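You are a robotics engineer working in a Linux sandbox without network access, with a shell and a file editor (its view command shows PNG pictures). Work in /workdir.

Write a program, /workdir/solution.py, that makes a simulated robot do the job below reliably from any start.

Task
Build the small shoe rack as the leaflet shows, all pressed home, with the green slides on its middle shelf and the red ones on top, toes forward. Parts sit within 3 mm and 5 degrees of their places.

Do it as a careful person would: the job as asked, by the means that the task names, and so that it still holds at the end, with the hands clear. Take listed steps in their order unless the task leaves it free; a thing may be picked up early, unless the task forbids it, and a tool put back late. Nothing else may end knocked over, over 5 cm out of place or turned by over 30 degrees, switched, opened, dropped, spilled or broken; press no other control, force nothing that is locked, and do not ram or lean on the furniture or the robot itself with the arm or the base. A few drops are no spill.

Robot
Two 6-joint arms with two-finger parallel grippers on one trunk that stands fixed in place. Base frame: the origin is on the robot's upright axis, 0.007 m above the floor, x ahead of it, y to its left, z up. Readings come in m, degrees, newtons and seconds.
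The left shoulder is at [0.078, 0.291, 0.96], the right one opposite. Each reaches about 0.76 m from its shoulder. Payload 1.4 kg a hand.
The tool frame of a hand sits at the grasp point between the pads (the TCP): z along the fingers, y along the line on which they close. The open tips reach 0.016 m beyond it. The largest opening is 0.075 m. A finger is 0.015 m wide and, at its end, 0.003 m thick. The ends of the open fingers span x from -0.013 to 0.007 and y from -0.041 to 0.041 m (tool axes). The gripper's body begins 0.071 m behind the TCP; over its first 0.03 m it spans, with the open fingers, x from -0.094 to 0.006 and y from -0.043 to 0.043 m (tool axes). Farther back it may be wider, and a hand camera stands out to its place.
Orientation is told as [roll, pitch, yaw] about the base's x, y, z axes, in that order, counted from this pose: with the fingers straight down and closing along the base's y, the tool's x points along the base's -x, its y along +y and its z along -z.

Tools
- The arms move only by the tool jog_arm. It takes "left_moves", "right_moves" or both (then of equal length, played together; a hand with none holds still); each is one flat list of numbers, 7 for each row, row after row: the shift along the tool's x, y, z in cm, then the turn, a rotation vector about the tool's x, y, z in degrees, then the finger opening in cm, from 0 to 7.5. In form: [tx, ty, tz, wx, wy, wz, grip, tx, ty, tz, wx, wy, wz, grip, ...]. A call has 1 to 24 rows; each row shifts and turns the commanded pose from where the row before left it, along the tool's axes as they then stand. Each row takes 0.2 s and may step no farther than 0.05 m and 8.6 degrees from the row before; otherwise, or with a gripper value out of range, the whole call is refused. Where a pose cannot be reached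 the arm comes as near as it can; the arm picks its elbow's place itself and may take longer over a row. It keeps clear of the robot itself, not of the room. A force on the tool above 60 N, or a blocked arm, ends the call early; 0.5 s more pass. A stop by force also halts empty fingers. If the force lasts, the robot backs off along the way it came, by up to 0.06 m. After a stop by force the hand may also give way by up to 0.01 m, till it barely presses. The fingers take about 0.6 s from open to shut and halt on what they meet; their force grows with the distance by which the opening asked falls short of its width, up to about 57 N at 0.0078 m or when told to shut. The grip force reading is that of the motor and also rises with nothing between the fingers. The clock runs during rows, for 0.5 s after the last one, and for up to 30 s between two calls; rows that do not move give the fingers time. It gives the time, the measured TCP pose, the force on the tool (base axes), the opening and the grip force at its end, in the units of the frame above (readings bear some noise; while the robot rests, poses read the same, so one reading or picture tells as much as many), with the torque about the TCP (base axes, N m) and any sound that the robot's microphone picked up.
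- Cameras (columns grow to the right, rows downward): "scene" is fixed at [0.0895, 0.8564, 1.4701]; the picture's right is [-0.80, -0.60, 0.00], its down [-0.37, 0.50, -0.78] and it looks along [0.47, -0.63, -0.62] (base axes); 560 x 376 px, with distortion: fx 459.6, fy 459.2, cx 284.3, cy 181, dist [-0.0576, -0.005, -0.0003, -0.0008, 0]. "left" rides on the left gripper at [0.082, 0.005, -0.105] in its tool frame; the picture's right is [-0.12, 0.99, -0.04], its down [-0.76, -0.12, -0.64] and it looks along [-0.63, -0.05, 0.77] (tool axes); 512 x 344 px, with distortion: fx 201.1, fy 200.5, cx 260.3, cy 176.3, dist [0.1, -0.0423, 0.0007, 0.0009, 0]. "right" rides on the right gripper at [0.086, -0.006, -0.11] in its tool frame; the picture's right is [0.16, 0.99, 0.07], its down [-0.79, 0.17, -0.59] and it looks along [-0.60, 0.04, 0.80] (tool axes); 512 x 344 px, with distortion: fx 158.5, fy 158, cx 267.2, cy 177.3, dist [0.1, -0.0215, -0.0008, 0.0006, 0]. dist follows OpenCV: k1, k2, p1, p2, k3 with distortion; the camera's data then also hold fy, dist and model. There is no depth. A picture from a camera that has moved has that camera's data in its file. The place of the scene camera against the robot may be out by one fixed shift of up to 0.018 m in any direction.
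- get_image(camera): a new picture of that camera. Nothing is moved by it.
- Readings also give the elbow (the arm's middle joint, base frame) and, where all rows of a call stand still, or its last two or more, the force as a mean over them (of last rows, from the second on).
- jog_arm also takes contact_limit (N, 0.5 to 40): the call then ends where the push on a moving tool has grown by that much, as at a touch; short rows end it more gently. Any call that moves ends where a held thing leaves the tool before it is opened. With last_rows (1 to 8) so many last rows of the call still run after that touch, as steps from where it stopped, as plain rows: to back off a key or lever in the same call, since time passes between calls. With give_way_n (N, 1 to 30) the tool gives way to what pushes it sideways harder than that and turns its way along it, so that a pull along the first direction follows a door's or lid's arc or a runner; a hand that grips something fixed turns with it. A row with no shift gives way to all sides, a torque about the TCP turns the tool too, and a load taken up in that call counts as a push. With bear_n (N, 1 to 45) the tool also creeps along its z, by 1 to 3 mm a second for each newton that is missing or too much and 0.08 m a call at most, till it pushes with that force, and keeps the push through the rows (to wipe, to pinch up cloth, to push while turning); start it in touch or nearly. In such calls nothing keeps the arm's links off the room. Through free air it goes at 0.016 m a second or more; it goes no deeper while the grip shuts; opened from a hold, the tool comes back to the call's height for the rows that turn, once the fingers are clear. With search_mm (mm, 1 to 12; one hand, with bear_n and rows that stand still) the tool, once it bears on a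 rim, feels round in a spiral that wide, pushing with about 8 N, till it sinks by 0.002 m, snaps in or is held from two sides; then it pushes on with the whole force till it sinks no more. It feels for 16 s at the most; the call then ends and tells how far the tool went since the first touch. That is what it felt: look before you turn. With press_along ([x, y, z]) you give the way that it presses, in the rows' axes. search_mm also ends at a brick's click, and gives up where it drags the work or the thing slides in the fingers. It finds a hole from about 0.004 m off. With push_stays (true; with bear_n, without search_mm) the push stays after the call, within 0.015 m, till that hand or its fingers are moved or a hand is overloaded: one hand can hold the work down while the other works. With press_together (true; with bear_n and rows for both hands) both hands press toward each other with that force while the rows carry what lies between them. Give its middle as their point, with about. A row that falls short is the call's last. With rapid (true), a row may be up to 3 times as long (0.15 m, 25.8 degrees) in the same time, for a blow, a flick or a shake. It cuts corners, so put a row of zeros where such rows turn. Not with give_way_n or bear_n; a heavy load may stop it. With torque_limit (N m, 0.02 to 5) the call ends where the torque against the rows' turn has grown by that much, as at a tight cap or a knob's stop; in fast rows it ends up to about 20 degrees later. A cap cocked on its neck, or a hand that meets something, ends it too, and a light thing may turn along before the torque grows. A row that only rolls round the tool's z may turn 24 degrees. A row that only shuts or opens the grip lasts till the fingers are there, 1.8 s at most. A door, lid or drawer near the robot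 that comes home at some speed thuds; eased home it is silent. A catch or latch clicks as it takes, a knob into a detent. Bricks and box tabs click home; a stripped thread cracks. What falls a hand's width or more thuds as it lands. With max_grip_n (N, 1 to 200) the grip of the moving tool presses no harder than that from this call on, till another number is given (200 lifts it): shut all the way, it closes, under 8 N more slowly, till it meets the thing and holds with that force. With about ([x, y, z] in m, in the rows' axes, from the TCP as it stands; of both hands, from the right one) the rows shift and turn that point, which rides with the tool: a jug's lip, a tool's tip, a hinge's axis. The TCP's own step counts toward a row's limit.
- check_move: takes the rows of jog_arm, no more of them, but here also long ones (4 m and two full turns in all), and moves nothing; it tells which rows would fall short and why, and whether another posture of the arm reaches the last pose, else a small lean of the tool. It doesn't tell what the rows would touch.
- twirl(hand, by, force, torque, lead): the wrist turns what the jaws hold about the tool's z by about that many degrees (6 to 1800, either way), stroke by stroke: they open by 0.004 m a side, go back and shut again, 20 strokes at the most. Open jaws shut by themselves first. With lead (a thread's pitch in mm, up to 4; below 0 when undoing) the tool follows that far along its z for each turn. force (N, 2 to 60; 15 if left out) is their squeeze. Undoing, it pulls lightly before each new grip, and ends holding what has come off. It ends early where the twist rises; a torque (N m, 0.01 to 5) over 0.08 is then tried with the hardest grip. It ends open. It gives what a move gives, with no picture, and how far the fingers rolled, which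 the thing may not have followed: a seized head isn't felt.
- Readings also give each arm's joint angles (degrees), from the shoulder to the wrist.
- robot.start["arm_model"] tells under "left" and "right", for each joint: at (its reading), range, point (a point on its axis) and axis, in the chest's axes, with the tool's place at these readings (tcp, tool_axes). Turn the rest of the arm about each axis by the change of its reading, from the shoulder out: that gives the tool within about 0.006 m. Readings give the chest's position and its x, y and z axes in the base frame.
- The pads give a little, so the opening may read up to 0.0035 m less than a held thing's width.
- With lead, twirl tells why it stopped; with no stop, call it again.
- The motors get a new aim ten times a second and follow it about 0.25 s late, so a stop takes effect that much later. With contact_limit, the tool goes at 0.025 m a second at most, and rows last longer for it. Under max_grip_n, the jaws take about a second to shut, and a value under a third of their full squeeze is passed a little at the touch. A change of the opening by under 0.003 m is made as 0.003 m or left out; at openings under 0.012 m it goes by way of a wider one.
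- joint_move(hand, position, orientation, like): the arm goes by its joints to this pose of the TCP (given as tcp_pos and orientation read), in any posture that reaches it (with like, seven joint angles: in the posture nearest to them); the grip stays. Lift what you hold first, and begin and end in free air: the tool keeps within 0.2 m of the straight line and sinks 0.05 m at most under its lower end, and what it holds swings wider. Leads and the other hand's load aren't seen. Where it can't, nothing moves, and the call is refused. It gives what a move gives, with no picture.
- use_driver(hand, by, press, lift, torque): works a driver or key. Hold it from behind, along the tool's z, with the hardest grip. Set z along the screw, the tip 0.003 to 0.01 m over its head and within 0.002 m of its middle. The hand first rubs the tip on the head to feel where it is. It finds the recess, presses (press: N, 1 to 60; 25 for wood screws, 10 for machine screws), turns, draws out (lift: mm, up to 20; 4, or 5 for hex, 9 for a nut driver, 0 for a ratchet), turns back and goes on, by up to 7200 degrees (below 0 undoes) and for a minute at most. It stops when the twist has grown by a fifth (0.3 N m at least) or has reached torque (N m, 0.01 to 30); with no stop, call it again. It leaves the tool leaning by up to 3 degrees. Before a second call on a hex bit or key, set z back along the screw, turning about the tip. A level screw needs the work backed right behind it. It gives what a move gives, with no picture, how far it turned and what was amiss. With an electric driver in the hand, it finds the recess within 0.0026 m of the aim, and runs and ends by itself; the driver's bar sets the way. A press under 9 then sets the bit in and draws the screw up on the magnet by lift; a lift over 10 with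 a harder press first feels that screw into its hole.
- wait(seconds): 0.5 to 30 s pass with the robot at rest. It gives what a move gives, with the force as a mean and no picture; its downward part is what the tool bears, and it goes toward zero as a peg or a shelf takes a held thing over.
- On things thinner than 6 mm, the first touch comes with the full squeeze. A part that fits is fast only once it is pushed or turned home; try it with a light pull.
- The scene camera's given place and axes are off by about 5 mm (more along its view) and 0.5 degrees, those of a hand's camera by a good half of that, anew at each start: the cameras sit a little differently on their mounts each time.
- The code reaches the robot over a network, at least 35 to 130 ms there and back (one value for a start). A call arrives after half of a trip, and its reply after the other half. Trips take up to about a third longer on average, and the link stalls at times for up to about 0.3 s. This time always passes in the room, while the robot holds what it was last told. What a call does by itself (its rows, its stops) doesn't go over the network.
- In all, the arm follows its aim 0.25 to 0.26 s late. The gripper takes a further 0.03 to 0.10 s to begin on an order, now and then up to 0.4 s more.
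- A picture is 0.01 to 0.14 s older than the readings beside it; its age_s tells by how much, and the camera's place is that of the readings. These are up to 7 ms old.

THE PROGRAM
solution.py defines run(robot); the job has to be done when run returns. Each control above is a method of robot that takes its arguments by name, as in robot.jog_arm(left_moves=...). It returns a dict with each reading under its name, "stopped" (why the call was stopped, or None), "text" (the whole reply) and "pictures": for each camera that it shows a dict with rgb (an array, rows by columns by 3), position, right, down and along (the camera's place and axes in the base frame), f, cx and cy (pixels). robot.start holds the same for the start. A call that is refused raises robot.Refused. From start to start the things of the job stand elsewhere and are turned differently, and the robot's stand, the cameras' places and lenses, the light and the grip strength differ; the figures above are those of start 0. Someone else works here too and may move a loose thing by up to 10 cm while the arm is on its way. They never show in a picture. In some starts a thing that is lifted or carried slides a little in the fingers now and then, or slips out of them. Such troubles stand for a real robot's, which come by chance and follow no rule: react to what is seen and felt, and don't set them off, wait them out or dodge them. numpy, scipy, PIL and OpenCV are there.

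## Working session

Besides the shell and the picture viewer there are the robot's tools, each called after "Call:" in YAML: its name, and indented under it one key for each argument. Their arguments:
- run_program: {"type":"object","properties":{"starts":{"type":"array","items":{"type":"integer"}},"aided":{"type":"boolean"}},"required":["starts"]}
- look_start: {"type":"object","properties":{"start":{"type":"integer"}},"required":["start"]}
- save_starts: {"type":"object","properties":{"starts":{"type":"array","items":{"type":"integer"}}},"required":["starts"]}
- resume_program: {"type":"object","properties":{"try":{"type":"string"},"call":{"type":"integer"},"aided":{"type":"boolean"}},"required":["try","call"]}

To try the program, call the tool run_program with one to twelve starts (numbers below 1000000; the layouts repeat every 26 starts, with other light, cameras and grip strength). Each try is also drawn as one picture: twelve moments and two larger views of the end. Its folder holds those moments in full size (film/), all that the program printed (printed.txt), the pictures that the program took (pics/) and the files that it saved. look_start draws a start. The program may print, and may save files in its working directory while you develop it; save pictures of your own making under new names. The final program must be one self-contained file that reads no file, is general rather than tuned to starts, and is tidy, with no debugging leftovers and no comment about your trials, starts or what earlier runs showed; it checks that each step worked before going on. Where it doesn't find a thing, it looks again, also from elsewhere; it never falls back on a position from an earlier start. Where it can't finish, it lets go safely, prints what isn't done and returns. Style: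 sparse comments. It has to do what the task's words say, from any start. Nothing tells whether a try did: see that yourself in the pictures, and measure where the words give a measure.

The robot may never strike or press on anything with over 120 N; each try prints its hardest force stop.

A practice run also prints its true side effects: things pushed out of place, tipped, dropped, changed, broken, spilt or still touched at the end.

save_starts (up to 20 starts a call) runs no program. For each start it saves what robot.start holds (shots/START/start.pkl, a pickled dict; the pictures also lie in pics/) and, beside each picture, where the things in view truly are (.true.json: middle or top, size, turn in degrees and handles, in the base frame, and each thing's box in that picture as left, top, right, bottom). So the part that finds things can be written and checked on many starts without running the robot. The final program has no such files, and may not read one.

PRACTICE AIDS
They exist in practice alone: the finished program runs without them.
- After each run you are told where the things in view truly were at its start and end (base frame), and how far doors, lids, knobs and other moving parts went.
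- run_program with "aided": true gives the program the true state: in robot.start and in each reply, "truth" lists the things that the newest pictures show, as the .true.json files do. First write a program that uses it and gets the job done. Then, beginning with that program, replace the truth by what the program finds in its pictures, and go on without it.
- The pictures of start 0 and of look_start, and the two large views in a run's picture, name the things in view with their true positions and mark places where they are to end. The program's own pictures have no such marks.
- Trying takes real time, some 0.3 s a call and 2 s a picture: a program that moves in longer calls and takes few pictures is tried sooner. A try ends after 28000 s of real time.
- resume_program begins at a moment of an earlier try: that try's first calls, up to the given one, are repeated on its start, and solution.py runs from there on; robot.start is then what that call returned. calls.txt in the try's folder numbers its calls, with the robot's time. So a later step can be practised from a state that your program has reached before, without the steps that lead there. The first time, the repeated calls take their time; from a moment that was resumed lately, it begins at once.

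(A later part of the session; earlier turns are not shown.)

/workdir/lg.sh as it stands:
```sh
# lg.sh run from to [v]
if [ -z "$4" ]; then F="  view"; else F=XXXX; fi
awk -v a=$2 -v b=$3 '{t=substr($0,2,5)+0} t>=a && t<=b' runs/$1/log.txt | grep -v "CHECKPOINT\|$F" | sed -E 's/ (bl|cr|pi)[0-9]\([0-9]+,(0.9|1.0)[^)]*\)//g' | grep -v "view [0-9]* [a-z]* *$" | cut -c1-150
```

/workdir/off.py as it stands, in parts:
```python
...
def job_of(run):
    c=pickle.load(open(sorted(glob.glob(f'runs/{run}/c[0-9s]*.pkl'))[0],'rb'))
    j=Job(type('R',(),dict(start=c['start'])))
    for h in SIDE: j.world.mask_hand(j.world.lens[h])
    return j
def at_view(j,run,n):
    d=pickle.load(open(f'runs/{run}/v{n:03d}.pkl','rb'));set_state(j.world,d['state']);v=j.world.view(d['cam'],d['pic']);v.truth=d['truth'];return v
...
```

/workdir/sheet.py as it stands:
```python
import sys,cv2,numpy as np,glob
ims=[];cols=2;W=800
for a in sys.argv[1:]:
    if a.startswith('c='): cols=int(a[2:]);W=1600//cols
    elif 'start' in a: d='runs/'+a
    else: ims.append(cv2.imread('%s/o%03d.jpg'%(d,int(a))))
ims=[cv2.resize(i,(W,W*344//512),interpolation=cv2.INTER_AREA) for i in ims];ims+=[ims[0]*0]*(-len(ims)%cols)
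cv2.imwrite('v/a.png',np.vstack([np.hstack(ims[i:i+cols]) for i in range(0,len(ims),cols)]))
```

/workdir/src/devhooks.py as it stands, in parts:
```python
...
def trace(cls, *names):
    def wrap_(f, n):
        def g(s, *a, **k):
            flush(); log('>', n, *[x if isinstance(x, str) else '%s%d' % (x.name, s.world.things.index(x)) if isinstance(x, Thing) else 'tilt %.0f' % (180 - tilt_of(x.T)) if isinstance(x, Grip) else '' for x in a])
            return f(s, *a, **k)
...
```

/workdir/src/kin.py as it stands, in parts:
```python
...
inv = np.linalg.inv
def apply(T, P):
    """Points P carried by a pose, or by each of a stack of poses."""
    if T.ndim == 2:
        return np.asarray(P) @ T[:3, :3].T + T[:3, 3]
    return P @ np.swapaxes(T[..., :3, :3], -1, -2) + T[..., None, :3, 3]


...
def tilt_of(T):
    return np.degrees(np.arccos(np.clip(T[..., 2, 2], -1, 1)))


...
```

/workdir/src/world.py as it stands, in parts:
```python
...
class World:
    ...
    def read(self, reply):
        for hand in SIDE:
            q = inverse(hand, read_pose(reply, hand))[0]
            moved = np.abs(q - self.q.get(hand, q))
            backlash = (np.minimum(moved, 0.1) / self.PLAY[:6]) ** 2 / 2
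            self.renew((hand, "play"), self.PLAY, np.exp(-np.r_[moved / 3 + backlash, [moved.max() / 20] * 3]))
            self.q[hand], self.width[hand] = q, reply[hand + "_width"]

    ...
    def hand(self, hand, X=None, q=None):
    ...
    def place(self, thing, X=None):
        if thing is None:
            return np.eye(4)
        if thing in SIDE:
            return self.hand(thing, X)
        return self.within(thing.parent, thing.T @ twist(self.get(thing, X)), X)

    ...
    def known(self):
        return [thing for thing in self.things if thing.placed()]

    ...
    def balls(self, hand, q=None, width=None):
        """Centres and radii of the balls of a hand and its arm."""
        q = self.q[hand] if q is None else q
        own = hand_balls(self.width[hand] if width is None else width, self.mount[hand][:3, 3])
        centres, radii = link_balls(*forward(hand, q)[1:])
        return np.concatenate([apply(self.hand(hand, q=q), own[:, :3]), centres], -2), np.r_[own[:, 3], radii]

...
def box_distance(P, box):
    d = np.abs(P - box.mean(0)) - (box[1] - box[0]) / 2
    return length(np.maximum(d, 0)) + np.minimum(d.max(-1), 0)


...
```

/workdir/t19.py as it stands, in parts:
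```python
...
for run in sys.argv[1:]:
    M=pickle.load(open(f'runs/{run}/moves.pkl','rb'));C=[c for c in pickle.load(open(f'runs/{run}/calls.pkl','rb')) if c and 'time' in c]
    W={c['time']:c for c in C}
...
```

Call:
run_program:
  starts: [67,59,64,66,69,70,71,72]
  aided: true

```text
start 67: the program ran to its end; ended at 1018 s after 744 calls; force stops 0; side effects: none; picture: runs/032_start67/film.png
truly, at the start (base frame, m): small blue shelf middle [0.54, 0.143, 0.757], turned -91.0 degrees; small green slide middle [0.342, 0.513, 0.766], turned -111.0 degrees; small green slide middle [0.394, -0.256, 0.766], turned -133.0 degrees; small red slide middle [0.513, 0.558, 0.766], turned -10.0 degrees; small red slide middle [0.562, -0.245, 0.766], turned -10.0 degrees; small cream shelf middle [0.495, -0.107, 0.757], turned -2.0 degrees; small pink shelf middle [0.447, 0.367, 0.757], turned -163.0 degrees; short tube middle [0.381, 0.03, 0.807], turned 103.0 degrees; short tube middle [0.336, 0.026, 0.807], turned -60.0 degrees; short tube middle [0.375, 0.095, 0.807], turned -6.0 degrees; short tube middle [0.33, 0.091, 0.807], turned -130.0 degrees; short tube middle [0.369, 0.16, 0.807], turned -28.0 degrees; short tube middle [0.324, 0.156, 0.807], turned 136.0 degrees; short tube middle [0.363, 0.225, 0.807], turned 82.0 degrees; short tube middle [0.319, 0.221, 0.807], turned -91.0 degrees; tube block middle [0.35, 0.125, 0.755], turned 95.0 degrees
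truly, at the end (base frame, m): small blue shelf middle [0.536, 0.144, 0.757], turned -91.0 degrees; small green slide middle [0.535, 0.093, 0.916], turned 180.0 degrees; small green slide middle [0.537, 0.197, 0.916], turned 179.0 degrees; small red slide middle [0.535, 0.092, 1.037], turned 180.0 degrees; small red slide middle [0.538, 0.197, 1.037], turned 180.0 degrees; small cream shelf middle [0.536, 0.144, 0.878], turned 89.0 degrees; small pink shelf middle [0.536, 0.144, 0.999], turned 89.0 degrees; short tube middle [0.592, 0.015, 0.819], turned 157.0 degrees; short tube middle [0.593, 0.015, 0.94], turned -80.0 degrees; short tube middle [0.596, 0.272, 0.819], turned 95.0 degrees; short tube middle [0.475, 0.017, 0.819], turned -89.0 degrees; short tube middle [0.479, 0.273, 0.819], turned -2.0 degrees; short tube middle [0.596, 0.272, 0.94], turned -124.0 degrees; short tube middle [0.479, 0.273, 0.94], turned 174.0 degrees; short tube middle [0.476, 0.016, 0.94], turned -67.0 degrees; tube block middle [0.353, 0.124, 0.755], turned 95.0 degrees
DONE
[]
t 1018 cpu 134 calls 744

start 59: the program ran to its end; ended at 1064 s after 764 calls; force stops 0; side effects: none; picture: runs/032_start59/film.png
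truly, at the start (base frame, m): small blue shelf middle [0.552, -0.068, 0.767], turned -71.0 degrees; small green slide middle [0.426, -0.48, 0.776], turned 39.0 degrees; small green slide middle [0.539, 0.322, 0.776], turned 20.0 degrees; small red slide middle [0.379, 0.284, 0.776], turned 171.0 degrees; small red slide middle [0.726, -0.424, 0.776], turned 4.0 degrees; small cream shelf middle [0.472, 0.172, 0.767], turned -163.0 degrees; small pink shelf middle [0.524, -0.311, 0.767], turned -161.0 degrees; short tube middle [0.415, -0.195, 0.817], turned -93.0 degrees; short tube middle [0.371, -0.2, 0.817], turned -144.0 degrees; short tube middle [0.408, -0.131, 0.817], turned -152.0 degrees; short tube middle [0.364, -0.135, 0.817], turned -7.0 degrees; short tube middle [0.402, -0.066, 0.817], turned 72.0 degrees; short tube middle [0.357, -0.071, 0.817], turned -176.0 degrees; short tube middle [0.395, -0.002, 0.817], turned 161.0 degrees; short tube middle [0.351, -0.006, 0.817], turned 52.0 degrees
truly, at the end (base frame, m): small blue shelf middle [0.549, -0.07, 0.767], turned -70.0 degrees; small green slide middle [0.532, -0.022, 0.924], turned -160.0 degrees; small green slide middle [0.566, -0.118, 0.924], turned -160.0 degrees; small red slide middle [0.532, -0.021, 1.045], turned -159.0 degrees; small red slide middle [0.566, -0.119, 1.045], turned -160.0 degrees; small cream shelf middle [0.549, -0.07, 0.887], turned 110.0 degrees; small pink shelf middle [0.549, -0.07, 1.007], turned -70.0 degrees; short tube middle [0.451, 0.03, 0.949], turned -110.0 degrees; short tube middle [0.537, -0.21, 0.949], turned 140.0 degrees; short tube middle [0.56, 0.069, 0.949], turned -138.0 degrees; short tube middle [0.451, 0.03, 0.828], turned -8.0 degrees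; short tube middle [0.537, -0.21, 0.828], turned 101.0 degrees; short tube middle [0.646, -0.17, 0.949], turned 168.0 degrees; short tube middle [0.561, 0.069, 0.828], turned 156.0 degrees; tube block middle [0.387, -0.098, 0.765], turned 96.0 degrees
DONE
['the red slide lies off its place']
t 1064 cpu 140 calls 764

start 64: the program ran to its end; ended at 1076 s after 797 calls; force stops 0; side effects: none; picture: runs/032_start64/film.png
truly, at the start (base frame, m): small blue shelf middle [0.505, -0.05, 0.774], turned -76.0 degrees; small green slide middle [0.634, -0.411, 0.784], turned 55.0 degrees; small green slide middle [0.482, -0.449, 0.784], turned 34.0 degrees; small red slide middle [0.431, 0.323, 0.784], turned -170.0 degrees; small red slide middle [0.258, 0.293, 0.784], turned -157.0 degrees; small cream shelf middle [0.392, 0.182, 0.774], turned 14.0 degrees; small pink shelf middle [0.454, -0.314, 0.768], turned -163.0 degrees; short tube middle [0.417, -0.184, 0.83], turned 152.0 degrees; short tube middle [0.37, -0.2, 0.83], turned 111.0 degrees; short tube middle [0.394, -0.115, 0.83], turned 26.0 degrees; short tube middle [0.347, -0.132, 0.83], turned -2.0 degrees; short tube middle [0.37, -0.047, 0.83], turned 22.0 degrees; short tube middle [0.323, -0.063, 0.83], turned 29.0 degrees; short tube middle [0.346, 0.022, 0.83], turned 3.0 degrees; short tube middle [0.299, 0.006, 0.83], turned -32.0 degrees; tube block middle [0.358, -0.089, 0.772], turned 109.0 degrees
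truly, at the end (base frame, m): small blue shelf middle [0.503, -0.048, 0.774], turned -76.0 degrees; small green slide middle [0.518, -0.104, 0.95], turned -166.0 degrees; small green slide middle [0.488, 0.008, 0.95], turned -166.0 degrees; small red slide middle [0.488, 0.01, 1.085], turned -165.0 degrees; small red slide middle [0.517, -0.104, 1.085], turned -166.0 degrees; small cream shelf middle [0.503, -0.048, 0.909], turned -76.0 degrees; small pink shelf middle [0.503, -0.048, 1.044], turned -76.0 degrees; short tube middle [0.405, 0.075, 0.978], turned -138.0 degrees; short tube middle [0.6, -0.171, 0.978], turned 91.0 degrees; short tube middle [0.532, 0.106, 0.978], turned 35.0 degrees; short tube middle [0.474, -0.202, 0.978], turned -83.0 degrees; short tube middle [0.473, -0.202, 0.843], turned -12.0 degrees; short tube middle [0.405, 0.075, 0.843], turned 54.0 degrees; short tube middle [0.6, -0.171, 0.843], turned -92.0 degrees; short tube middle [0.532, 0.106, 0.843], turned 97.0 degrees; tube block middle [0.363, -0.088, 0.772], turned 110.0 degrees
DONE
[]
t 1076 cpu 151 calls 797

start 66: the program ran to its end; ended at 1127 s after 807 calls; force stops 2, the hardest at 68 N; side effects: none; picture: runs/032_start66/film.png
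truly, at the start (base frame, m): small blue shelf middle [0.536, -0.182, 0.772], turned -91.0 degrees; small green slide middle [0.58, -0.578, 0.783], turned -20.0 degrees; small green slide middle [0.591, 0.212, 0.783], turned -174.0 degrees; small red slide middle [0.403, 0.236, 0.783], turned 169.0 degrees; small red slide middle [0.402, -0.574, 0.783], turned 170.0 degrees; small cream shelf middle [0.477, -0.439, 0.772], turned -1.0 degrees; small pink shelf middle [0.48, 0.083, 0.772], turned 177.0 degrees; short tube middle [0.403, -0.294, 0.83], turned 143.0 degrees; short tube middle [0.352, -0.293, 0.83], turned -86.0 degrees; short tube middle [0.403, -0.219, 0.83], turned 77.0 degrees; short tube middle [0.352, -0.219, 0.83], turned 82.0 degrees; short tube middle [0.403, -0.144, 0.83], turned -158.0 degrees; short tube middle [0.352, -0.144, 0.83], turned 32.0 degrees; short tube middle [0.403, -0.069, 0.83], turned -9.0 degrees; short tube middle [0.352, -0.069, 0.83], turned 22.0 degrees; tube block middle [0.377, -0.181, 0.77], turned 90.0 degrees
truly, at the end (base frame, m): small blue shelf middle [0.568, -0.146, 0.772], turned -86.0 degrees; small green slide middle [0.574, -0.204, 0.954], turned -176.0 degrees; small green slide middle [0.564, -0.087, 0.954], turned -175.0 degrees; small red slide middle [0.403, 0.237, 0.783], turned 169.0 degrees; small red slide middle [0.403, -0.573, 0.783], turned 170.0 degrees; small cream shelf middle [0.568, -0.146, 0.911], turned -86.0 degrees; small pink shelf middle [0.568, -0.146, 1.051], turned 94.0 degrees; short tube middle [0.624, 0.005, 0.843], turned -97.0 degrees; short tube middle [0.49, -0.004, 0.843], turned 51.0 degrees; short tube middle [0.511, -0.298, 0.843], turned 115.0 degrees; short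 tube middle [0.49, -0.004, 0.982], turned -167.0 degrees; short tube middle [0.645, -0.288, 0.982], turned 7.0 degrees; short tube middle [0.511, -0.298, 0.982], turned -95.0 degrees; short tube middle [0.624, 0.006, 0.982], turned 58.0 degrees; tube block middle [0.38, -0.181, 0.77], turned 90.0 degrees; rack board middle [0.479, -0.18, 0.75], turned -91.0 degrees
FAILED at 11 Trouble("the pink shelf isn't seen where it should be")
['a move ended early: stopped in row 16 (right hand)', 'a move ended early: stopped in row 14 (right hand)', 'a move ended early: stopped in row 16 (right hand)', 'the fingers missed the pink shelf', "the pink shelf isn't seen where it should be", "the pink shelf isn't seen where it should be", "the pink shelf isn't seen where it should be", "the pink shelf isn't seen where it should be"]
t 1127 cpu 117 calls 807

start 69: the program ran to its end; ended at 1089 s after 796 calls; force stops 0; side effects: none; picture: runs/032_start69/film.png
truly, at the start (base frame, m): small blue shelf middle [0.442, 0.171, 0.763], turned -93.0 degrees; small green slide middle [0.314, -0.231, 0.773], turned 20.0 degrees; small green slide middle [0.282, 0.541, 0.773], turned 179.0 degrees; small red slide middle [0.428, 0.553, 0.773], turned -13.0 degrees; small red slide middle [0.482, -0.228, 0.773], turned 14.0 degrees; small cream shelf middle [0.345, 0.412, 0.763], turned -174.0 degrees; small pink shelf middle [0.401, -0.082, 0.763], turned 176.0 degrees; short tube middle [0.237, 0.252, 0.819], turned 30.0 degrees; short tube middle [0.286, 0.265, 0.818], turned 14.0 degrees; short tube middle [0.246, 0.188, 0.818], turned -166.0 degrees; short tube middle [0.295, 0.194, 0.818], turned 21.0 degrees; short tube middle [0.255, 0.117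, 0.818], turned -161.0 degrees; short tube middle [0.303, 0.123, 0.818], turned 109.0 degrees; short tube middle [0.263, 0.046, 0.818], turned -103.0 degrees; short tube middle [0.312, 0.052, 0.818], turned -156.0 degrees; tube block middle [0.275, 0.155, 0.761], turned -83.0 degrees
truly, at the end (base frame, m): small blue shelf middle [0.44, 0.174, 0.763], turned -93.0 degrees; small green slide middle [0.444, 0.23, 0.937], turned 175.0 degrees; small green slide middle [0.436, 0.117, 0.937], turned 177.0 degrees; small red slide middle [0.437, 0.117, 1.069], turned 177.0 degrees; small red slide middle [0.445, 0.231, 1.069], turned 177.0 degrees; small cream shelf middle [0.44, 0.174, 0.896], turned -93.0 degrees; small pink shelf middle [0.44, 0.174, 1.028], turned -93.0 degrees; short tube middle [0.512, 0.31, 0.831], turned 65.0 degrees; short tube middle [0.495, 0.03, 0.831], turned -86.0 degrees; short tube middle [0.384, 0.318, 0.831], turned -131.0 degrees; short tube middle [0.367, 0.037, 0.831], turned -19.0 degrees; short tube middle [0.512, 0.311, 0.963], turned -65.0 degrees; short tube middle [0.496, 0.03, 0.963], turned 130.0 degrees; short tube middle [0.384, 0.318, 0.963], turned -9.0 degrees; short tube middle [0.368, 0.037, 0.963], turned -152.0 degrees; tube block middle [0.279, 0.153, 0.761], turned -84.0 degrees
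DONE
["the red slide isn't seen where it should be"]
t 1089 cpu 176 calls 796

start 70: the program ran to its end; ended at 816 s after 606 calls; force stops 0; side effects: none; picture: runs/032_start70/film.png
truly, at the start (base frame, m): small blue shelf middle [0.486, 0.059, 0.772], turned -95.0 degrees; small green slide middle [0.367, 0.477, 0.782], turned 18.0 degrees; small green slide middle [0.297, -0.328, 0.782], turned 58.0 degrees; small red slide middle [0.555, 0.442, 0.782], turned -178.0 degrees; small red slide middle [0.473, -0.364, 0.782], turned 169.0 degrees; small cream shelf middle [0.457, 0.323, 0.772], turned 175.0 degrees; small pink shelf middle [0.39, -0.173, 0.772], turned -3.0 degrees; short tube middle [0.334, -0.047, 0.828], turned -7.0 degrees; short tube middle [0.285, -0.043, 0.828], turned -110.0 degrees; short tube middle [0.34, 0.026, 0.828], turned 121.0 degrees; short tube middle [0.29, 0.029, 0.828], turned -74.0 degrees; short tube middle [0.345, 0.098, 0.828], turned -165.0 degrees; short tube middle [0.295, 0.102, 0.828], turned -41.0 degrees; short tube middle [0.35, 0.171, 0.828], turned 161.0 degrees; short tube middle [0.3, 0.174, 0.828], turned 55.0 degrees; tube block middle [0.317, 0.064, 0.769], turned 86.0 degrees
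truly, at the end (base frame, m): small blue shelf middle [0.165, -0.136, 0.904], turned 156.0 degrees; small green slide middle [0.511, 0.041, 0.782], turned 48.0 degrees; small green slide middle [0.306, 0.146, 0.809], turned 100.0 degrees; small red slide middle [0.555, 0.442, 0.782], turned -178.0 degrees; small red slide middle [0.47, -0.366, 0.782], turned 175.0 degrees; small cream shelf middle [0.293, -0.137, 0.945], turned 156.0 degrees; small pink shelf middle [0.408, -0.159, 0.772], turned 9.0 degrees; short tube middle [0.324, -0.04, 0.828], turned -38.0 degrees; short tube middle [0.276, -0.044, 0.828], turned -109.0 degrees; short tube middle [0.32, 0.02, 0.834], turned 118.0 degrees; short tube middle [0.283, 0.028, 0.828], turned -75.0 degrees; short tube middle [0.189, -0.053, 1.052], turned 105.0 degrees; short tube middle [0.277, -0.091, 0.782], turned 117.0 degrees; short tube middle [0.184, -0.182, 1.068], turned 92.0 degrees; short tube middle [0.271, -0.22, 0.798], turned 76.0 degrees
FAILED at 6 Trouble("the cream shelf isn't seen where it should be")
["the cream shelf isn't seen where it should be", "the cream shelf isn't seen where it should be", "the cream shelf isn't seen where it should be", "the cream shelf isn't seen where it should be", "the cream shelf isn't seen where it should be", "the cream shelf isn't seen where it should be", "the cream shelf isn't seen where it should be"]
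t 816 cpu 241 calls 606

start 71: the program ran to its end; ended at 1074 s after 799 calls; force stops 0; side effects: none; picture: runs/032_start71/film.png
truly, at the start (base frame, m): small blue shelf middle [0.501, -0.133, 0.758], turned -105.0 degrees; small green slide middle [0.405, -0.533, 0.768], turned -120.0 degrees; small green slide middle [0.264, -0.487, 0.768], turned -34.0 degrees; small red slide middle [0.496, 0.271, 0.768], turned 175.0 degrees; small red slide middle [0.658, 0.224, 0.768], turned -176.0 degrees; small cream shelf middle [0.517, 0.129, 0.758], turned 159.0 degrees; small pink shelf middle [0.397, -0.373, 0.758], turned -10.0 degrees; short tube middle [0.363, -0.205, 0.812], turned -92.0 degrees; short tube middle [0.315, -0.197, 0.812], turned 66.0 degrees; short tube middle [0.375, -0.135, 0.812], turned -11.0 degrees; short tube middle [0.327, -0.127, 0.812], turned -71.0 degrees; short tube middle [0.387, -0.066, 0.812], turned -65.0 degrees; short tube middle [0.339, -0.058, 0.812], turned 97.0 degrees; short tube middle [0.399, 0.003, 0.812], turned -34.0 degrees; short tube middle [0.351, 0.011, 0.812], turned -8.0 degrees; tube block middle [0.357, -0.097, 0.756], turned 80.0 degrees
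truly, at the end (base frame, m): small blue shelf middle [0.498, -0.137, 0.758], turned -105.0 degrees; small green slide middle [0.515, -0.083, 0.929], turned 165.0 degrees; small green slide middle [0.484, -0.192, 0.929], turned 164.0 degrees; small red slide middle [0.514, -0.082, 1.06], turned 165.0 degrees; small red slide middle [0.484, -0.192, 1.06], turned 165.0 degrees; small cream shelf middle [0.498, -0.137, 0.889], turned 74.0 degrees; small pink shelf middle [0.498, -0.137, 1.019], turned 75.0 degrees; short tube middle [0.522, -0.288, 0.956], turned -128.0 degrees; short tube middle [0.596, -0.021, 0.956], turned 46.0 degrees; short tube middle [0.475, 0.013, 0.956], turned 13.0 degrees; short tube middle [0.401, -0.254, 0.825], turned 149.0 degrees; short tube middle [0.4, -0.254, 0.956], turned -131.0 degrees; short tube middle [0.522, -0.288, 0.825], turned -44.0 degrees; short tube middle [0.596, -0.02, 0.825], turned -100.0 degrees; short tube middle [0.474, 0.013, 0.825], turned 106.0 degrees; tube block middle [0.362, -0.095, 0.756], turned 81.0 degrees
DONE
["the pink shelf isn't seen where it should be", 'the red slide lies off its place']
t 1074 cpu 138 calls 799

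start 72: the program ran to its end; ended at 1068 s after 757 calls; force stops 0; side effects: none; picture: runs/032_start72/film.png
truly, at the start (base frame, m): small blue shelf middle [0.581, -0.169, 0.775], turned -88.0 degrees; small green slide middle [0.382, 0.212, 0.785], turned 17.0 degrees; small green slide middle [0.448, -0.533, 0.785], turned -160.0 degrees; small red slide middle [0.574, 0.198, 0.785], turned 5.0 degrees; small red slide middle [0.622, -0.565, 0.785], turned -147.0 degrees; small cream shelf middle [0.524, -0.407, 0.775], turned 179.0 degrees; small pink shelf middle [0.527, 0.081, 0.775], turned 1.0 degrees; short tube middle [0.388, -0.045, 0.829], turned 25.0 degrees; short tube middle [0.436, -0.046, 0.829], turned 56.0 degrees; short tube middle [0.386, -0.114, 0.829], turned 133.0 degrees; short tube middle [0.433, -0.116, 0.829], turned -89.0 degrees; short tube middle [0.383, -0.184, 0.829], turned -116.0 degrees; short tube middle [0.431, -0.185, 0.829], turned 137.0 degrees; short tube middle [0.381, -0.253, 0.829], turned 57.0 degrees; short tube middle [0.428, -0.255, 0.829], turned 47.0 degrees; tube block middle [0.408, -0.15, 0.773], turned -92.0 degrees
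truly, at the end (base frame, m): small blue shelf middle [0.58, -0.176, 0.775], turned -87.0 degrees; small green slide middle [0.584, -0.232, 0.944], turned -178.0 degrees; small green slide middle [0.579, -0.121, 0.944], turned -177.0 degrees; small red slide middle [0.579, -0.119, 1.073], turned -177.0 degrees; small red slide middle [0.584, -0.231, 1.073], turned -177.0 degrees; small cream shelf middle [0.58, -0.176, 0.904], turned -87.0 degrees; small pink shelf middle [0.58, -0.176, 1.033], turned -87.0 degrees; short tube middle [0.525, -0.315, 0.97], turned -60.0 degrees; short tube middle [0.512, -0.042, 0.97], turned 30.0 degrees; short tube middle [0.636, -0.036, 0.97], turned 47.0 degrees; short tube middle [0.649, -0.309, 0.97], turned -115.0 degrees; short tube middle [0.512, -0.042, 0.841], turned -126.0 degrees; short tube middle [0.524, -0.315, 0.841], turned 141.0 degrees; short tube middle [0.637, -0.036, 0.841], turned 61.0 degrees; tube block middle [0.41, -0.149, 0.773], turned -92.0 degrees; rack board middle [0.524, -0.171, 0.755], turned -88.0 degrees
DONE
['the red slide lies off its place']
t 1068 cpu 123 calls 757
```

```bash
cd /workdir; grep -n "STEP\|TROUBLE" runs/032_start70/log.txt | cut -c1-120 | head -12;  grep  "STEP\|TROUBLE\|ROBOT" runs/032_start66/log.txt | grep -v "heard: snap'\]" | cut -c1-330 | head -28
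```

```text
12:[   28 #15] STEP 0 a tube on the blue shelf
66:[   98 #74] STEP 1 a tube on the blue shelf
100:[  146 #114] STEP 2 a tube on the blue shelf
144:[  204 #165] STEP 3 a tube on the blue shelf
184:[  260 #214] STEP 4 the cream shelf
237:[  347 #281] STEP 5 a green slide
288:[  425 #339] STEP 6 a green slide
326:[  499 #384] TROUBLE the cream shelf isn't seen where it should be
357:[  540 #414] TROUBLE the cream shelf isn't seen where it should be
387:[  579 #444] TROUBLE the cream shelf isn't seen where it should be
414:[  619 #474] TROUBLE the cream shelf isn't seen where it should be
441:[  662 #504] TROUBLE the cream shelf isn't seen where it should be
[   27 #15] STEP 0 a tube on the blue shelf
[  115 #88] STEP 1 a tube on the blue shelf
[  169 #130] STEP 2 a tube on the blue shelf
[  216 #166] STEP 3 a tube on the blue shelf
[  267 #208] STEP 4 the cream shelf
[  356 #271] STEP 5 a green slide
[  433 #327] STEP 6 a green slide
[  484 #355] ROBOT stopped in row 16 (right hand): the force on the tool passed its limit at 68 N (the readings are from after the stop); the commanded pose is now the measured one []
[  484 #356] TROUBLE a move ended early: stopped in row 16 (right hand): the force on the tool passed its limit at 68 N (the readings are from after the stop); the commanded pose is now the measured one
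[  511 #370] ROBOT stopped in row 14 (right hand): the force on the tool passed its limit at 62 N (the readings are from after the stop); the commanded pose is now the measured one []
[  511 #371] TROUBLE a move ended early: stopped in row 14 (right hand): the force on the tool passed its limit at 62 N (the readings are from after the stop); the commanded pose is now the measured one
[  539 #385] ROBOT stopped in row 16 (right hand): the arm was blocked (hand on something outside); the commanded pose is now the measured one []
[  539 #386] TROUBLE a move ended early: stopped in row 16 (right hand): the arm was blocked (hand on something outside); the commanded pose is now the measured one
[  600 #432] STEP 7 a tube on the cream shelf
[  667 #486] STEP 8 a tube on the cream shelf
[  726 #529] STEP 9 a tube on the cream shelf
[  791 #577] STEP 10 a tube on the cream shelf
[  837 #613] STEP 11 the pink shelf
[  883 #647] TROUBLE the fingers missed the pink shelf
[  984 #718] TROUBLE the pink shelf isn't seen where it should be
[ 1006 #732] TROUBLE the pink shelf isn't seen where it should be
[ 1028 #746] TROUBLE the pink shelf isn't seen where it should be
[ 1050 #760] TROUBLE the pink shelf isn't seen where it should be
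[ 1072 #774] TROUBLE the pink shelf isn't seen where it should be
[ 1095 #788] TROUBLE the pink shelf isn't seen where it should be
    checkpoint(job, n); log('STEP', n, name); job.attempt(f, *a)
```

```bash
cd /workdir && sh lg.sh 032_start70 425 500 v; sh lg.sh 032_start66 433 490 v; cat t10.py
```

```text
[  425 #339]   view 167 left gr4(94,0.91,0.5)
[  425 #339]   view 168 right bl1(207,0.88,0.2) cr0(124,0.72,0.4) gr4(83,0.80,0.8)
[  425 #339]   view 169 scene bl1(205,0.84,0.3) cr0(351,0.84,0.1) gr4(123,0.98,0.8)
[  425 #339] slide off [-0.1 -0.7 -0.3] [-0.01  0.04  0.28]
[  425 #339] STEP 6 a green slide
[  431 #340] > take right green slide5 tilt 45
[  433 #343]   view 170 right !cr0(74,0.54,0.8) pi2(191,0.72,0.7) gr5(55,0.68,1.9)
[  433 #343]   view 171 scene bl1(206,0.85,0.4) gr5(85,0.97,0.4)
[  435 #346]   view 172 right !cr0(78,0.57,0.7) !pi2(0,0.00,0.0) gr5(56,0.60,2.0)
[  435 #346]   view 173 scene bl1(208,0.86,0.3) gr5(71,0.87,0.1)
[  438 #349]   view 174 right !cr0(41,0.49,2.0) !pi2(33,0.40,1.2) !gr5(32,0.52,1.7) !gr5(34,0.55,1.9) gr5(46,0.74,1.6)
[  438 #349]   view 175 scene bl1(206,0.85,0.3) gr5(39,0.76,0.1) gr5(39,0.76,0.1) gr5(39,0.80,0.7)
[  438 #349] grip miss [-3.3  0.7  4.6] [-0.54 -0.22 -0.42]
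[  443 #351] width 0.0429 0.05815240398817295
[  445 #352] > put_down right 
[  455 #354]   view 176 right bl1(264,0.81,1.0) !cr0(70,0.58,0.4) pi2(142,0.83,0.8) !gr5(18,0.40,1.8) gr5(43,0.93,1.6)
[  455 #354] slip [ 1.  -0.1 -2.6] [-1.18 -0.77 -2.4 ]
[  457 #356]   view 177 right gr5(36,0.78,0.7)
[  457 #356] slip [ 1.3  0.  -2.7] [-1.48 -0.55 -2.35]
[  460 #358]   view 178 right gr5(38,0.84,0.8)
[  460 #358] slip [ 1.6 -0.  -3. ] [-1.53 -0.24 -2.35]
[  462 #360]   view 179 right gr5(36,0.78,0.3)
[  462 #360] slip [ 1.7  0.  -3. ] [-1.54 -0.18 -2.29]
[  464 #361] > release right
[  476 #365] > take left green slide5 tilt 25
[  480 #368]   view 180 left !bl1(43,0.11,0.7) !cr0(7,0.08,0.4) pi2(98,0.88,1.1) gr5(66,0.60,4.6)
[  480 #368]   view 181 scene !bl1(15,0.07,0.0) !cr0(52,0.13,0.0) gr5(65,0.86,1.2)
[  482 #371]   view 182 left !bl1(40,0.12,0.4) gr5(72,0.77,1.5)
[  482 #371]   view 183 scene !bl1(19,0.08,0.1) !cr0(57,0.14,0.0) gr5(38,0.76,0.6)
[  485 #374]   view 184 left !bl1(29,0.14,1.0) gr5(66,0.79,0.9)
[  485 #374]   view 185 scene !bl1(24,0.11,0.1) !cr0(52,0.12,0.0)
[  485 #374] grip miss [-0.5  0.2 -0.8] [-0.34 -0.11 -0.35]
[  487 #375] width 0.0446 0.05811496919962345
[  492 #378]   view 186 left !bl1(9,0.04,0.2) !cr0(57,0.25,0.7) gr5(45,0.92,2.0)
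[  492 #378] slip [-1.   0.5 -0. ] [-0.    0.26  0.78]
[  494 #380]   view 187 left !bl1(3,0.03,0.4) !cr0(40,0.17,0.3) gr5(47,0.94,0.4)
[  494 #380] slip [-1.   0.5 -0.1] [0.05 0.52 0.82]
[  494 #380] > watch right  
[  499 #384]   view 188 right !bl1(0,0.00,0.0) !cr0(30,0.10,0.6) !pi2(24,0.13,1.4) !cr0(25,0.09,0.4) !cr0(30,0.10,0.8) !cr0(41,0.13,2.4) !gr5(35,0.48,
[  499 #384]   view 189 left !bl1(5,0.05,0.4) !cr0(32,0.14,1.4) !cr0(38,0.16,0.7) !cr0(39,0.17,0.9) !cr0(45,0.19,1.7) gr5(43,0.88,0.5) gr5(45,0.87,0.7
[  499 #384]   view 190 scene !bl1(27,0.11,0.1) !cr0(45,0.19,0.1) !pi2(25,0.28,0.3) !cr0(45,0.19,0.1) !cr0(49,0.20,0.3) !cr0(75,0.29,2.2) gr5(72,0.87,
[  499 #384] TROUBLE the cream shelf isn't seen where it should be
[  499 #384] > draw_back
[  433 #327]   view 156 right gr4(83,0.88,0.2)
[  433 #327]   view 157 left gr4(95,0.89,0.7)
[  433 #327] slide off [ 1.1 -0.8 -0.2] [ 0.   -0.01  0.68]
[  433 #327] STEP 6 a green slide
[  440 #328] > take right green slide5 tilt 37
[  444 #331]   view 159 right gr5(72,0.94,0.7)
[  446 #334]   view 161 right gr5(78,0.96,0.8)
[  449 #337]   view 163 right gr5(62,0.89,0.8)
[  449 #337] grip miss [-3.   0.8 -0.2] [-0.03 -0.68 -0.33]
[  452 #339] width 0.0513 0.0598261191155685
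[  454 #340] > put_down right 
[  459 #342]   view 165 right !cr2(17,0.28,0.6) gr5(48,0.87,0.6)
[  459 #342] slip [0.4 0.1 0. ] [-0.11  0.26 -0.14]
[  461 #344]   view 166 right gr5(47,0.84,0.4)
[  461 #344] slip [0.5 0.2 0. ] [-0.18  0.37 -0.27]
[  464 #345] > release right
[  468 #348] > take right green slide5 tilt 33
[  477 #352]   view 167 right gr5(78,0.96,0.9)
[  477 #352]   view 168 scene gr5(43,0.86,1.2)
[  480 #355]   view 170 scene !bl0(27,0.08,0.0) !cr2(71,0.22,0.1) gr5(37,0.84,0.4)
[  484 #355] ROBOT stopped in row 16 (right hand): the force on the tool passed its limit at 68 N (the readings are from after the stop); the commande
[  484 #356] TROUBLE a move ended early: stopped in row 16 (right hand): the force on the tool passed its limit at 68 N (the readings are from after t
[  484 #356] > draw_back
exec(open('off.py').read())
M=pickle.load(open(f'runs/{sys.argv[1]}/moves.pkl','rb'))
np.set_printoptions(formatter={'float':lambda x:'%5.2f'%x})
q0=None
for m in M:
    if float(sys.argv[2])<=m[-1]<=float(sys.argv[3]):
        if q0 is None: q0=m[5];print(q0)
        A,B=forward(m[0],m[3])[0],forward(m[0],m[5])[0]
        last=m[6][-1]-(m[6][-3] if len(m[6])>2 else m[2])
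        print(m[1][:4],m[-1],'aim',m[4]-q0,'q',m[5]-q0,'lead',(m[4]-m[5]),'dir',''.join('+' if x>0 else '-' for x in last))
```

View /workdir/runs/032_start70/film.png

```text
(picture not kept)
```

```bash
cd /workdir && cat > t21.py <<'E'
"""clearance along the moves: run view t0 t1"""
exec(open('off.py').read())
run=sys.argv[1];j=job_of(run);w=j.world;at_view(j,run,int(sys.argv[2]))
M=pickle.load(open(f'runs/{run}/moves.pkl','rb'));C={c['time']:c for c in pickle.load(open(f'runs/{run}/calls.pkl','rb')) if c and 'time' in c}
for h,name,a0,q0,a1,q1,p,f,t in M:
    if float(sys.argv[3])<=t<=float(sys.argv[4]):
        c,r=w.balls(h,p,C[t][h+'_width']);out=[]
        for th in w.known():
            if th.parent==h: continue
            d=np.min([box_distance(apply(inv(w.place(th)),c),b*w.size) for b in th.shape.boxes],0)-r
            if d.min()<0.012: k,b=np.unravel_index(d.argmin(),d.shape);out.append('%s%d:%.0f(row %d/%d ball %d)'%(th.name[:3],w.things.index(th),1000*d.min(),k,len(p),b))
        T=w.hand(h,q=q1);print(t,h[0],name,T[:3,3].round(3),'tilt %.0f'%(180-tilt_of(T)),q1.round(),f,out)
E
python t21.py 032_start70 179 458 480; python t21.py 032_start66 167 458 485
```

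```text
459.6 r travel [0.248 0.159 0.929] tilt 52 [ 60.  27.  92.  22.  41. -63.] [-1.4 -0.3 -0.9] []
462.0 r travel [0.304 0.131 0.838] tilt 45 [ 52.  48.  72.  45.  42. -75.] [-1.9 -2.9  0.3] []
464.1 r glide [0.298 0.137 0.809] tilt 45 [ 53.  50.  77.  36.  42. -70.] [ 2.6 -1.3  6.8] ['tub3:8(row 4/5 ball 1)']
465.2 r relax [0.298 0.139 0.812] tilt 45 [ 53.  50.  76.  36.  42. -70.] [-1.7 -4.1  0.5] []
466.9 r grip [0.297 0.137 0.81 ] tilt 45 [ 53.  49.  77.  36.  42. -70.] [ 0.5 -0.1  0.8] []
470.3 r glide [0.295 0.136 0.969] tilt 46 [ 53.  44.  49.  69.  43. -70.] [-2.9 -3.2 -4.1] ['cre0:-19(row 5/12 ball 47)', 'gre4:-13(row 6/12 ball 47)']
476.5 r travel [ 0.267 -0.31   1.052] tilt 30 [ -2. -29. 111.  63.   0.  -3.] [ 1.3 -0.3 -1.9] []
479.9 l travel [0.301 0.135 0.88 ] tilt 24 [-32.  -2. 131.  27.  -7.  14.] [0.1 0.  0.3] ['gre5:7(row 10/12 ball 1)']
458.6 r travel [ 0.554 -0.522  0.816] tilt 30 [-27.  55.  61.  44.  22. -60.] [ 1.  -0.5 -1.1] []
461.4 r travel [ 0.487 -0.45   0.806] tilt 37 [ -27.   52.   71.   63.   36. -101.] [ 2.  -1.6 -2. ] ['gre5:-5(row 6/8 ball 0)']
463.6 r glide [ 0.492 -0.452  0.782] tilt 37 [ -27.   54.   73.   58.   36. -102.] [0.3 0.3 0.2] ['gre5:-8(row 2/5 ball 1)']
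464.8 r relax [ 0.493 -0.452  0.783] tilt 37 [ -27.   54.   73.   58.   36. -102.] [-0.7 -0.1 -0.6] ['gre5:-8(row 0/1 ball 0)']
466.2 r grip [ 0.492 -0.452  0.781] tilt 37 [ -27.   54.   73.   57.   36. -102.] [ 1.5 -1.4 -1.1] ['gre5:6(row 0/1 ball 0)']
468.5 r glide [ 0.493 -0.452  0.854] tilt 37 [ -27.   48.   67.   69.   36. -102.] [ 0.5  0.  -1.7] ['gre5:6(row 0/6 ball 0)']
476.7 r travel [ 0.492 -0.452  0.935] tilt 33 [-12.  46.  51.  85. -33.  95.] [2.8 0.  0.9] []
480.1 r glide [ 0.506 -0.427  0.838] tilt 20 [-13.  47.  69.  63. -21.  93.] [-14.6 -13.7  48.3] ['cre2:-24(row 4/10 ball 47)', 'gre5:11(row 9/10 ball 1)']
484.2 r glide [ 0.522 -0.407  0.83 ] tilt 11 [-14.  47.  71.  59. -11.  93.] [-1.1 -5.8 12.4] ['cre2:-23(row 6/16 ball 47)', 'gre5:3(row 11/16 ball 1)']
```

```bash
cd /workdir && sed -i 's/ | sed -E .s\/ (bl|cr|pi)\[0-9\].*\/\/g. | grep -v "view/ | grep -v "view/' lg.sh; cat lg.sh; sh lg.sh 032_start66 837 1007 v | cut -c1-170
```

```text
# lg.sh run from to [v]
if [ -z "$4" ]; then F="  view"; else F=XXXX; fi
awk -v a=$2 -v b=$3 '{t=substr($0,2,5)+0} t>=a && t<=b' runs/$1/log.txt | grep -v "CHECKPOINT\|$F" | grep -v "view [0-9]* [a-z]* *$" | cut -c1-150
[  837 #613] STEP 11 the pink shelf
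[  840 #614] > take left pink shelf1 tilt 15
[  846 #617]   view 297 left bl0(114,0.93,1.3) pi1(358,0.99,0.3)
[  846 #617]   view 298 scene pi1(371,0.96,0.7)
[  847 #620]   view 299 left bl0(105,0.90,2.6) pi1(353,0.99,1.4)
[  847 #620]   view 300 scene pi1(312,0.97,0.4)
[  850 #623]   view 301 left bl0(100,0.92,0.6) pi1(303,0.96,0.7)
[  850 #623]   view 302 scene pi1(222,0.94,0.3)
[  850 #623] grip miss [ 1.   0.7 -5.1] [ 0.12 -0.51 -0.15]
[  854 #625] width 0.0133 0.014317350558786518
[  859 #627] > hand_over left 
[  862 #630]   view 303 left pi1(298,0.98,0.5)
[  862 #630]   view 304 scene pi1(200,0.96,0.8)
[  862 #630] slip [-0.3 -0.1  0.2] [-0.01  0.08  0.09]
[  865 #633]   view 305 left bl0(93,0.94,0.6) pi1(297,0.97,0.2)
[  865 #633]   view 306 scene cr2(122,0.98,0.4) pi1(163,0.98,0.6)
[  865 #633] slip [-0.3 -0.1  0.2] [0.   0.09 0.1 ]
[  865 #633] > take right pink shelf1 tilt 90
[  871 #637]   view 307 right pi1(158,0.83,0.7)
[  871 #637]   view 308 left pi1(298,0.98,0.6)
[  871 #637]   view 309 scene cr2(119,0.98,0.2) pi1(166,1.00,0.4)
[  874 #641]   view 310 right pi1(157,0.83,0.5)
[  874 #641]   view 311 left pi1(298,0.98,0.7)
[  874 #641]   view 312 scene !cr2(64,0.51,0.8) pi1(166,1.00,0.3)
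[  878 #645]   view 313 right pi1(129,0.83,0.7)
[  878 #645]   view 314 left pi1(293,0.97,0.4)
[  878 #645]   view 315 scene !cr2(69,0.54,1.1) pi1(164,1.00,0.4)
[  878 #645] grip miss [-13.1  -9.8 -13.1] [ 0.84  0.61 -0.63]
[  883 #647] width 0.0 0.01816442771206035
[  883 #647] TROUBLE the fingers missed the pink shelf
[  883 #647] > draw_back
[  885 #648] > release right
[  899 #655]   view 316 scene pi1(177,0.99,0.3) gr5(82,0.78,4.3)
[  899 #655]   view 317 left pi1(298,0.98,0.7) bl0(93,0.94,3.5)
[  899 #655]   view 318 right bl0(471,0.88,3.3) cr2(147,0.89,1.1) BL3(196,1.00,1.9) gr4(97,0.87,0.4) !gr5(0,0.00,0.0) re7(60,1.00,1.0)
[  902 #659]   view 319 scene pi1(176,0.99,0.4) gr5(83,0.88,0.4)
[  902 #659]   view 320 left pi1(298,0.98,0.3) bl0(95,0.96,0.4)
[  902 #659]   view 321 right bl0(407,0.95,1.6) cr2(258,0.96,0.9) pi1(144,0.97,1.7) gr4(100,0.96,0.6) gr5(87,0.94,1.2) re6(132,0.94,1.1)
[  906 #660] > hand_over left 
[  908 #663]   view 322 left bl0(149,0.93,0.5) pi1(297,0.97,0.2)
[  908 #663]   view 323 scene cr2(129,0.92,1.1) pi1(163,0.98,1.0)
[  908 #663] slip [ 0.   0.  -0.1] [ 0.   -0.01  0.  ]
[  908 #663] > take right pink shelf1 tilt 90
[  914 #667]   view 324 right pi1(163,0.84,0.4)
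[  914 #667]   view 325 left pi1(299,0.98,0.6)
[  914 #667]   view 326 scene cr2(128,0.96,0.7) pi1(162,0.98,0.6)
[  917 #671]   view 327 right pi1(171,0.85,1.4)
[  917 #671]   view 328 left pi1(296,0.97,1.5)
[  917 #671]   view 329 scene cr2(131,0.96,0.4) pi1(161,0.98,0.4)
[  920 #675]   view 330 right pi1(135,0.86,1.5)
[  920 #675]   view 331 left pi1(288,0.95,1.2)
[  920 #675]   view 332 scene cr2(134,0.96,0.3) pi1(162,0.99,0.3)
[  920 #675] grip miss [-10.6  -7.4  -9.9] [ 0.07  0.54 -0.14]
[  925 #677] width 0.0203 0.0181657076609175
[  925 #677] > release left
[  936 #684]   view 334 scene cr2(88,1.00,0.3) pi1(579,0.98,1.4)
[  936 #684] slip [ 0.  -0.2  0.7] [-0.73 -0.03  0.11]
[  939 #687]   view 336 scene bl0(286,0.98,0.5) pi1(579,0.99,0.8)
[  939 #687] slip [ 0.3 -0.2  1.2] [-0.85  0.13  0.05]
[  942 #690]   view 337 right bl0(110,0.85,1.2) cr2(147,0.88,0.8)
[  942 #690]   view 338 scene bl0(292,0.95,0.2) cr2(143,0.91,0.4) pi1(557,0.99,2.0)
[  942 #690] slip [-0.3  0.1  1.8] [-1.44 -0.24  0.02]
[  942 #690] > watch left  
[  946 #694]   view 339 left bl0(131,0.78,0.4) cr2(117,0.91,0.9) pi1(412,0.91,0.7)
[  946 #694]   view 340 right bl0(114,0.84,0.4) cr2(147,0.90,0.6)
[  946 #694]   view 341 scene bl0(292,0.95,0.2) cr2(148,0.93,0.3) pi1(555,0.99,0.9)
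[  952 #698]   view 342 right bl0(158,0.76,0.4) cr2(128,0.79,0.7)
[  952 #698]   view 343 left bl0(121,0.75,1.3) cr2(95,0.79,0.5) pi1(491,0.90,0.6)
[  952 #698] seen [ -1.2  -0.2 -14.5] [ 1.7  0.1 -4.2] [ -1.1  -1.4 -10.5] [ 1.8 -1.1 -0.2] [-0.9  0.5 -0.4] aim [0. 0.]
[  957 #701]   view 344 right bl0(127,0.77,0.6) cr2(143,0.87,0.6)
[  957 #701]   view 345 left bl0(125,0.77,0.7) cr2(124,0.91,0.4) pi1(476,0.93,0.4)
[  957 #701] seen [ 0.2 -0.5  1.8] [ 0.9 -0.5  3.8] [ 0.3 -0.9  1.6] [ 1.  -0.8  3.6] [0.1 0.1 0.2] aim [0. 0.]
[  962 #704]   view 346 right bl0(134,0.81,0.5) cr2(151,0.92,0.4)
[  962 #704]   view 347 left bl0(130,0.80,0.4) cr2(120,0.88,0.4) pi1(485,0.94,0.4)
[  962 #704] seen [-0.1  0.1  2.6] [0.5 0.1 2.8] [-0.1 -0.2  2.8] [ 0.5 -0.2  3. ] [-0.7  0.8 -0.2] aim [0. 0.]
[  964 #707]   view 348 right bl0(159,0.80,0.3) cr2(141,0.88,0.5)
[  964 #707]   view 349 left bl0(134,0.84,0.4) cr2(105,0.87,0.2) pi1(504,0.93,0.4)
[  964 #707] seen [-0.5 -0.  -2.2] [-0.1 -0.  -3. ] [-0.5 -0.2 -2.7] [-0.1 -0.2 -3.5] [0.4 0.3 0.5] aim [0. 0.]
[  966 #710]   view 350 right bl0(169,0.79,0.4) cr2(127,0.81,0.8)
[  966 #710]   view 351 left bl0(133,0.85,0.3) cr2(95,0.86,0.2) pi1(528,0.94,0.4)
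[  966 #710] seen [ 0.  -0.  -9.2] [  0.2   0.  -11.5] [ 0.  -0.1 -9.8] [  0.2  -0.1 -12.1] [0.7 1.2 0.6] aim [0. 0.]
[  966 #710] > release right
[  979 #715] push left 87.1469070547594 [0.003 0.    0.016]
[  984 #718]   view 352 left !pi1(78,0.47,2.5)
[  984 #718]   view 353 scene bl0(292,0.96,0.7) cr2(89,0.88,0.4)
[  984 #718] TROUBLE the pink shelf isn't seen where it should be
[  984 #718] > draw_back
[  984 #718] > release left
[  996 #727]   view 354 scene re6(91,0.85,0.6)
[  996 #727]   view 355 left bl0(384,0.91,0.9) cr2(90,0.91,0.8) pi1(85,0.91,1.7) gr4(80,0.82,0.4) re6(70,0.88,0.6)
[  996 #727]   view 356 right bl0(492,0.91,0.7) cr2(146,0.91,0.6) BL3(180,1.00,0.3) gr4(99,0.88,0.3) gr5(33,0.82,0.7) re7(57,0.97,0.3)
[ 1001 #729] push left 86.70996762250164 [0.003 0.    0.016]
[ 1006 #732]   view 357 left !pi1(72,0.43,2.3)
[ 1006 #732]   view 358 scene bl0(293,0.96,0.3) cr2(76,0.86,0.3)
[ 1006 #732] TROUBLE the pink shelf isn't seen where it should be
[ 1006 #732] > draw_back
[ 1006 #732] > release left
```

```bash
cd /workdir && python sheet.py c=3 032_start66 310 313 314 352 353 355 ; python t21.py 032_start66 313 866 886; python t10.py 032_start66 866 884; grep -h "grip miss" runs/03[12]*/log.txt | awk '{gsub(/[\[\]]/," "); if ($5*$5+$6*$6+$7*$7>36) print}' | head -30
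```

```text
871.4 r travel [0.429 0.225 0.893] tilt 89 [ 43.  67.  77. -54.  42.  89.] [-1.8 -0.9  1.6] ['cre2:0(row 21/22 ball 61)', 'tub11:5(row 21/22 ball 61)', 'tub13:7(row 21/22 ball 61)']
874.0 r glide [0.427 0.239 0.894] tilt 89 [ 44.  69.  73. -52.  41.  88.] [-2.4 -2.3  1. ] ['cre2:-16(row 1/5 ball 61)', 'tub11:-10(row 1/5 ball 61)', 'tub13:-10(row 1/5 ball 61)']
877.7 r glide [0.433 0.273 0.894] tilt 89 [ 46.  75.  59. -44.  39.  88.] [-2.5 -3.2  0.9] ['pin1:-3(row 9/10 ball 5)', 'cre2:-7(row 2/10 ball 61)', 'tub11:-2(row 2/10 ball 61)', 'tub13:-1(row 2/10 ball 61)']
881.6 r glide [0.434 0.272 0.894] tilt 90 [ 46.  75.  59. -45.  39.  88.] [ 0.1 -3.6 -1.6] ['pin1:-6(row 11/12 ball 1)']
883.0 r grip [0.433 0.273 0.895] tilt 90 [ 46.  75.  59. -45.  39.  88.] [ 1.6  1.  -0.7] ['pin1:9(row 0/1 ball 7)']
884.9 l glide [0.432 0.437 0.961] tilt 14 [21. 25. 78. 66. -8. 21.] [-0.2  0.4 -2.2] []
[42.70 67.19 76.82 -53.88 41.90 88.61]
trav 871.4 aim [-0.31 -2.50  0.77 -1.51  0.65  0.36] q [ 0.00  0.00  0.00  0.00  0.00  0.00] lead [-0.31 -2.50  0.77 -1.51  0.65  0.36] dir -++-+-
glid 874.0 aim [ 0.82 -0.77 -3.70  2.42 -0.83  0.27] q [ 1.17  1.65 -4.12  2.34 -0.57 -0.41] lead [-0.35 -2.42  0.42  0.08 -0.26  0.68] dir ++-+-+
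glid 877.7 aim [ 3.06  5.51 -17.49  9.93 -3.15  0.24] q [ 3.31  7.73 -17.94 10.20 -2.71 -0.59] lead [-0.26 -2.22  0.44 -0.27 -0.44  0.84] dir ++-+-+
glid 881.6 aim [ 3.05  4.95 -17.42  8.67 -3.22  0.31] q [ 3.17  8.02 -17.84  9.17 -2.85 -0.59] lead [-0.12 -3.07  0.42 -0.50 -0.37  0.90] dir +----+
grip 883.0 aim [ 3.05  4.95 -17.42  8.67 -3.22  0.31] q [ 3.33  7.79 -17.60  8.91 -3.01 -0.43] lead [-0.28 -2.83  0.18 -0.23 -0.21  0.74] dir ------
   878 #645  grip miss  -13.1  -9.8 -13.1    0.84  0.61 -0.63 
   920 #675  grip miss  -10.6  -7.4  -9.9    0.07  0.54 -0.14 
   257 #194  grip miss  -5.  -9.6 -2.6    0.71 -0.89  0.42 
```

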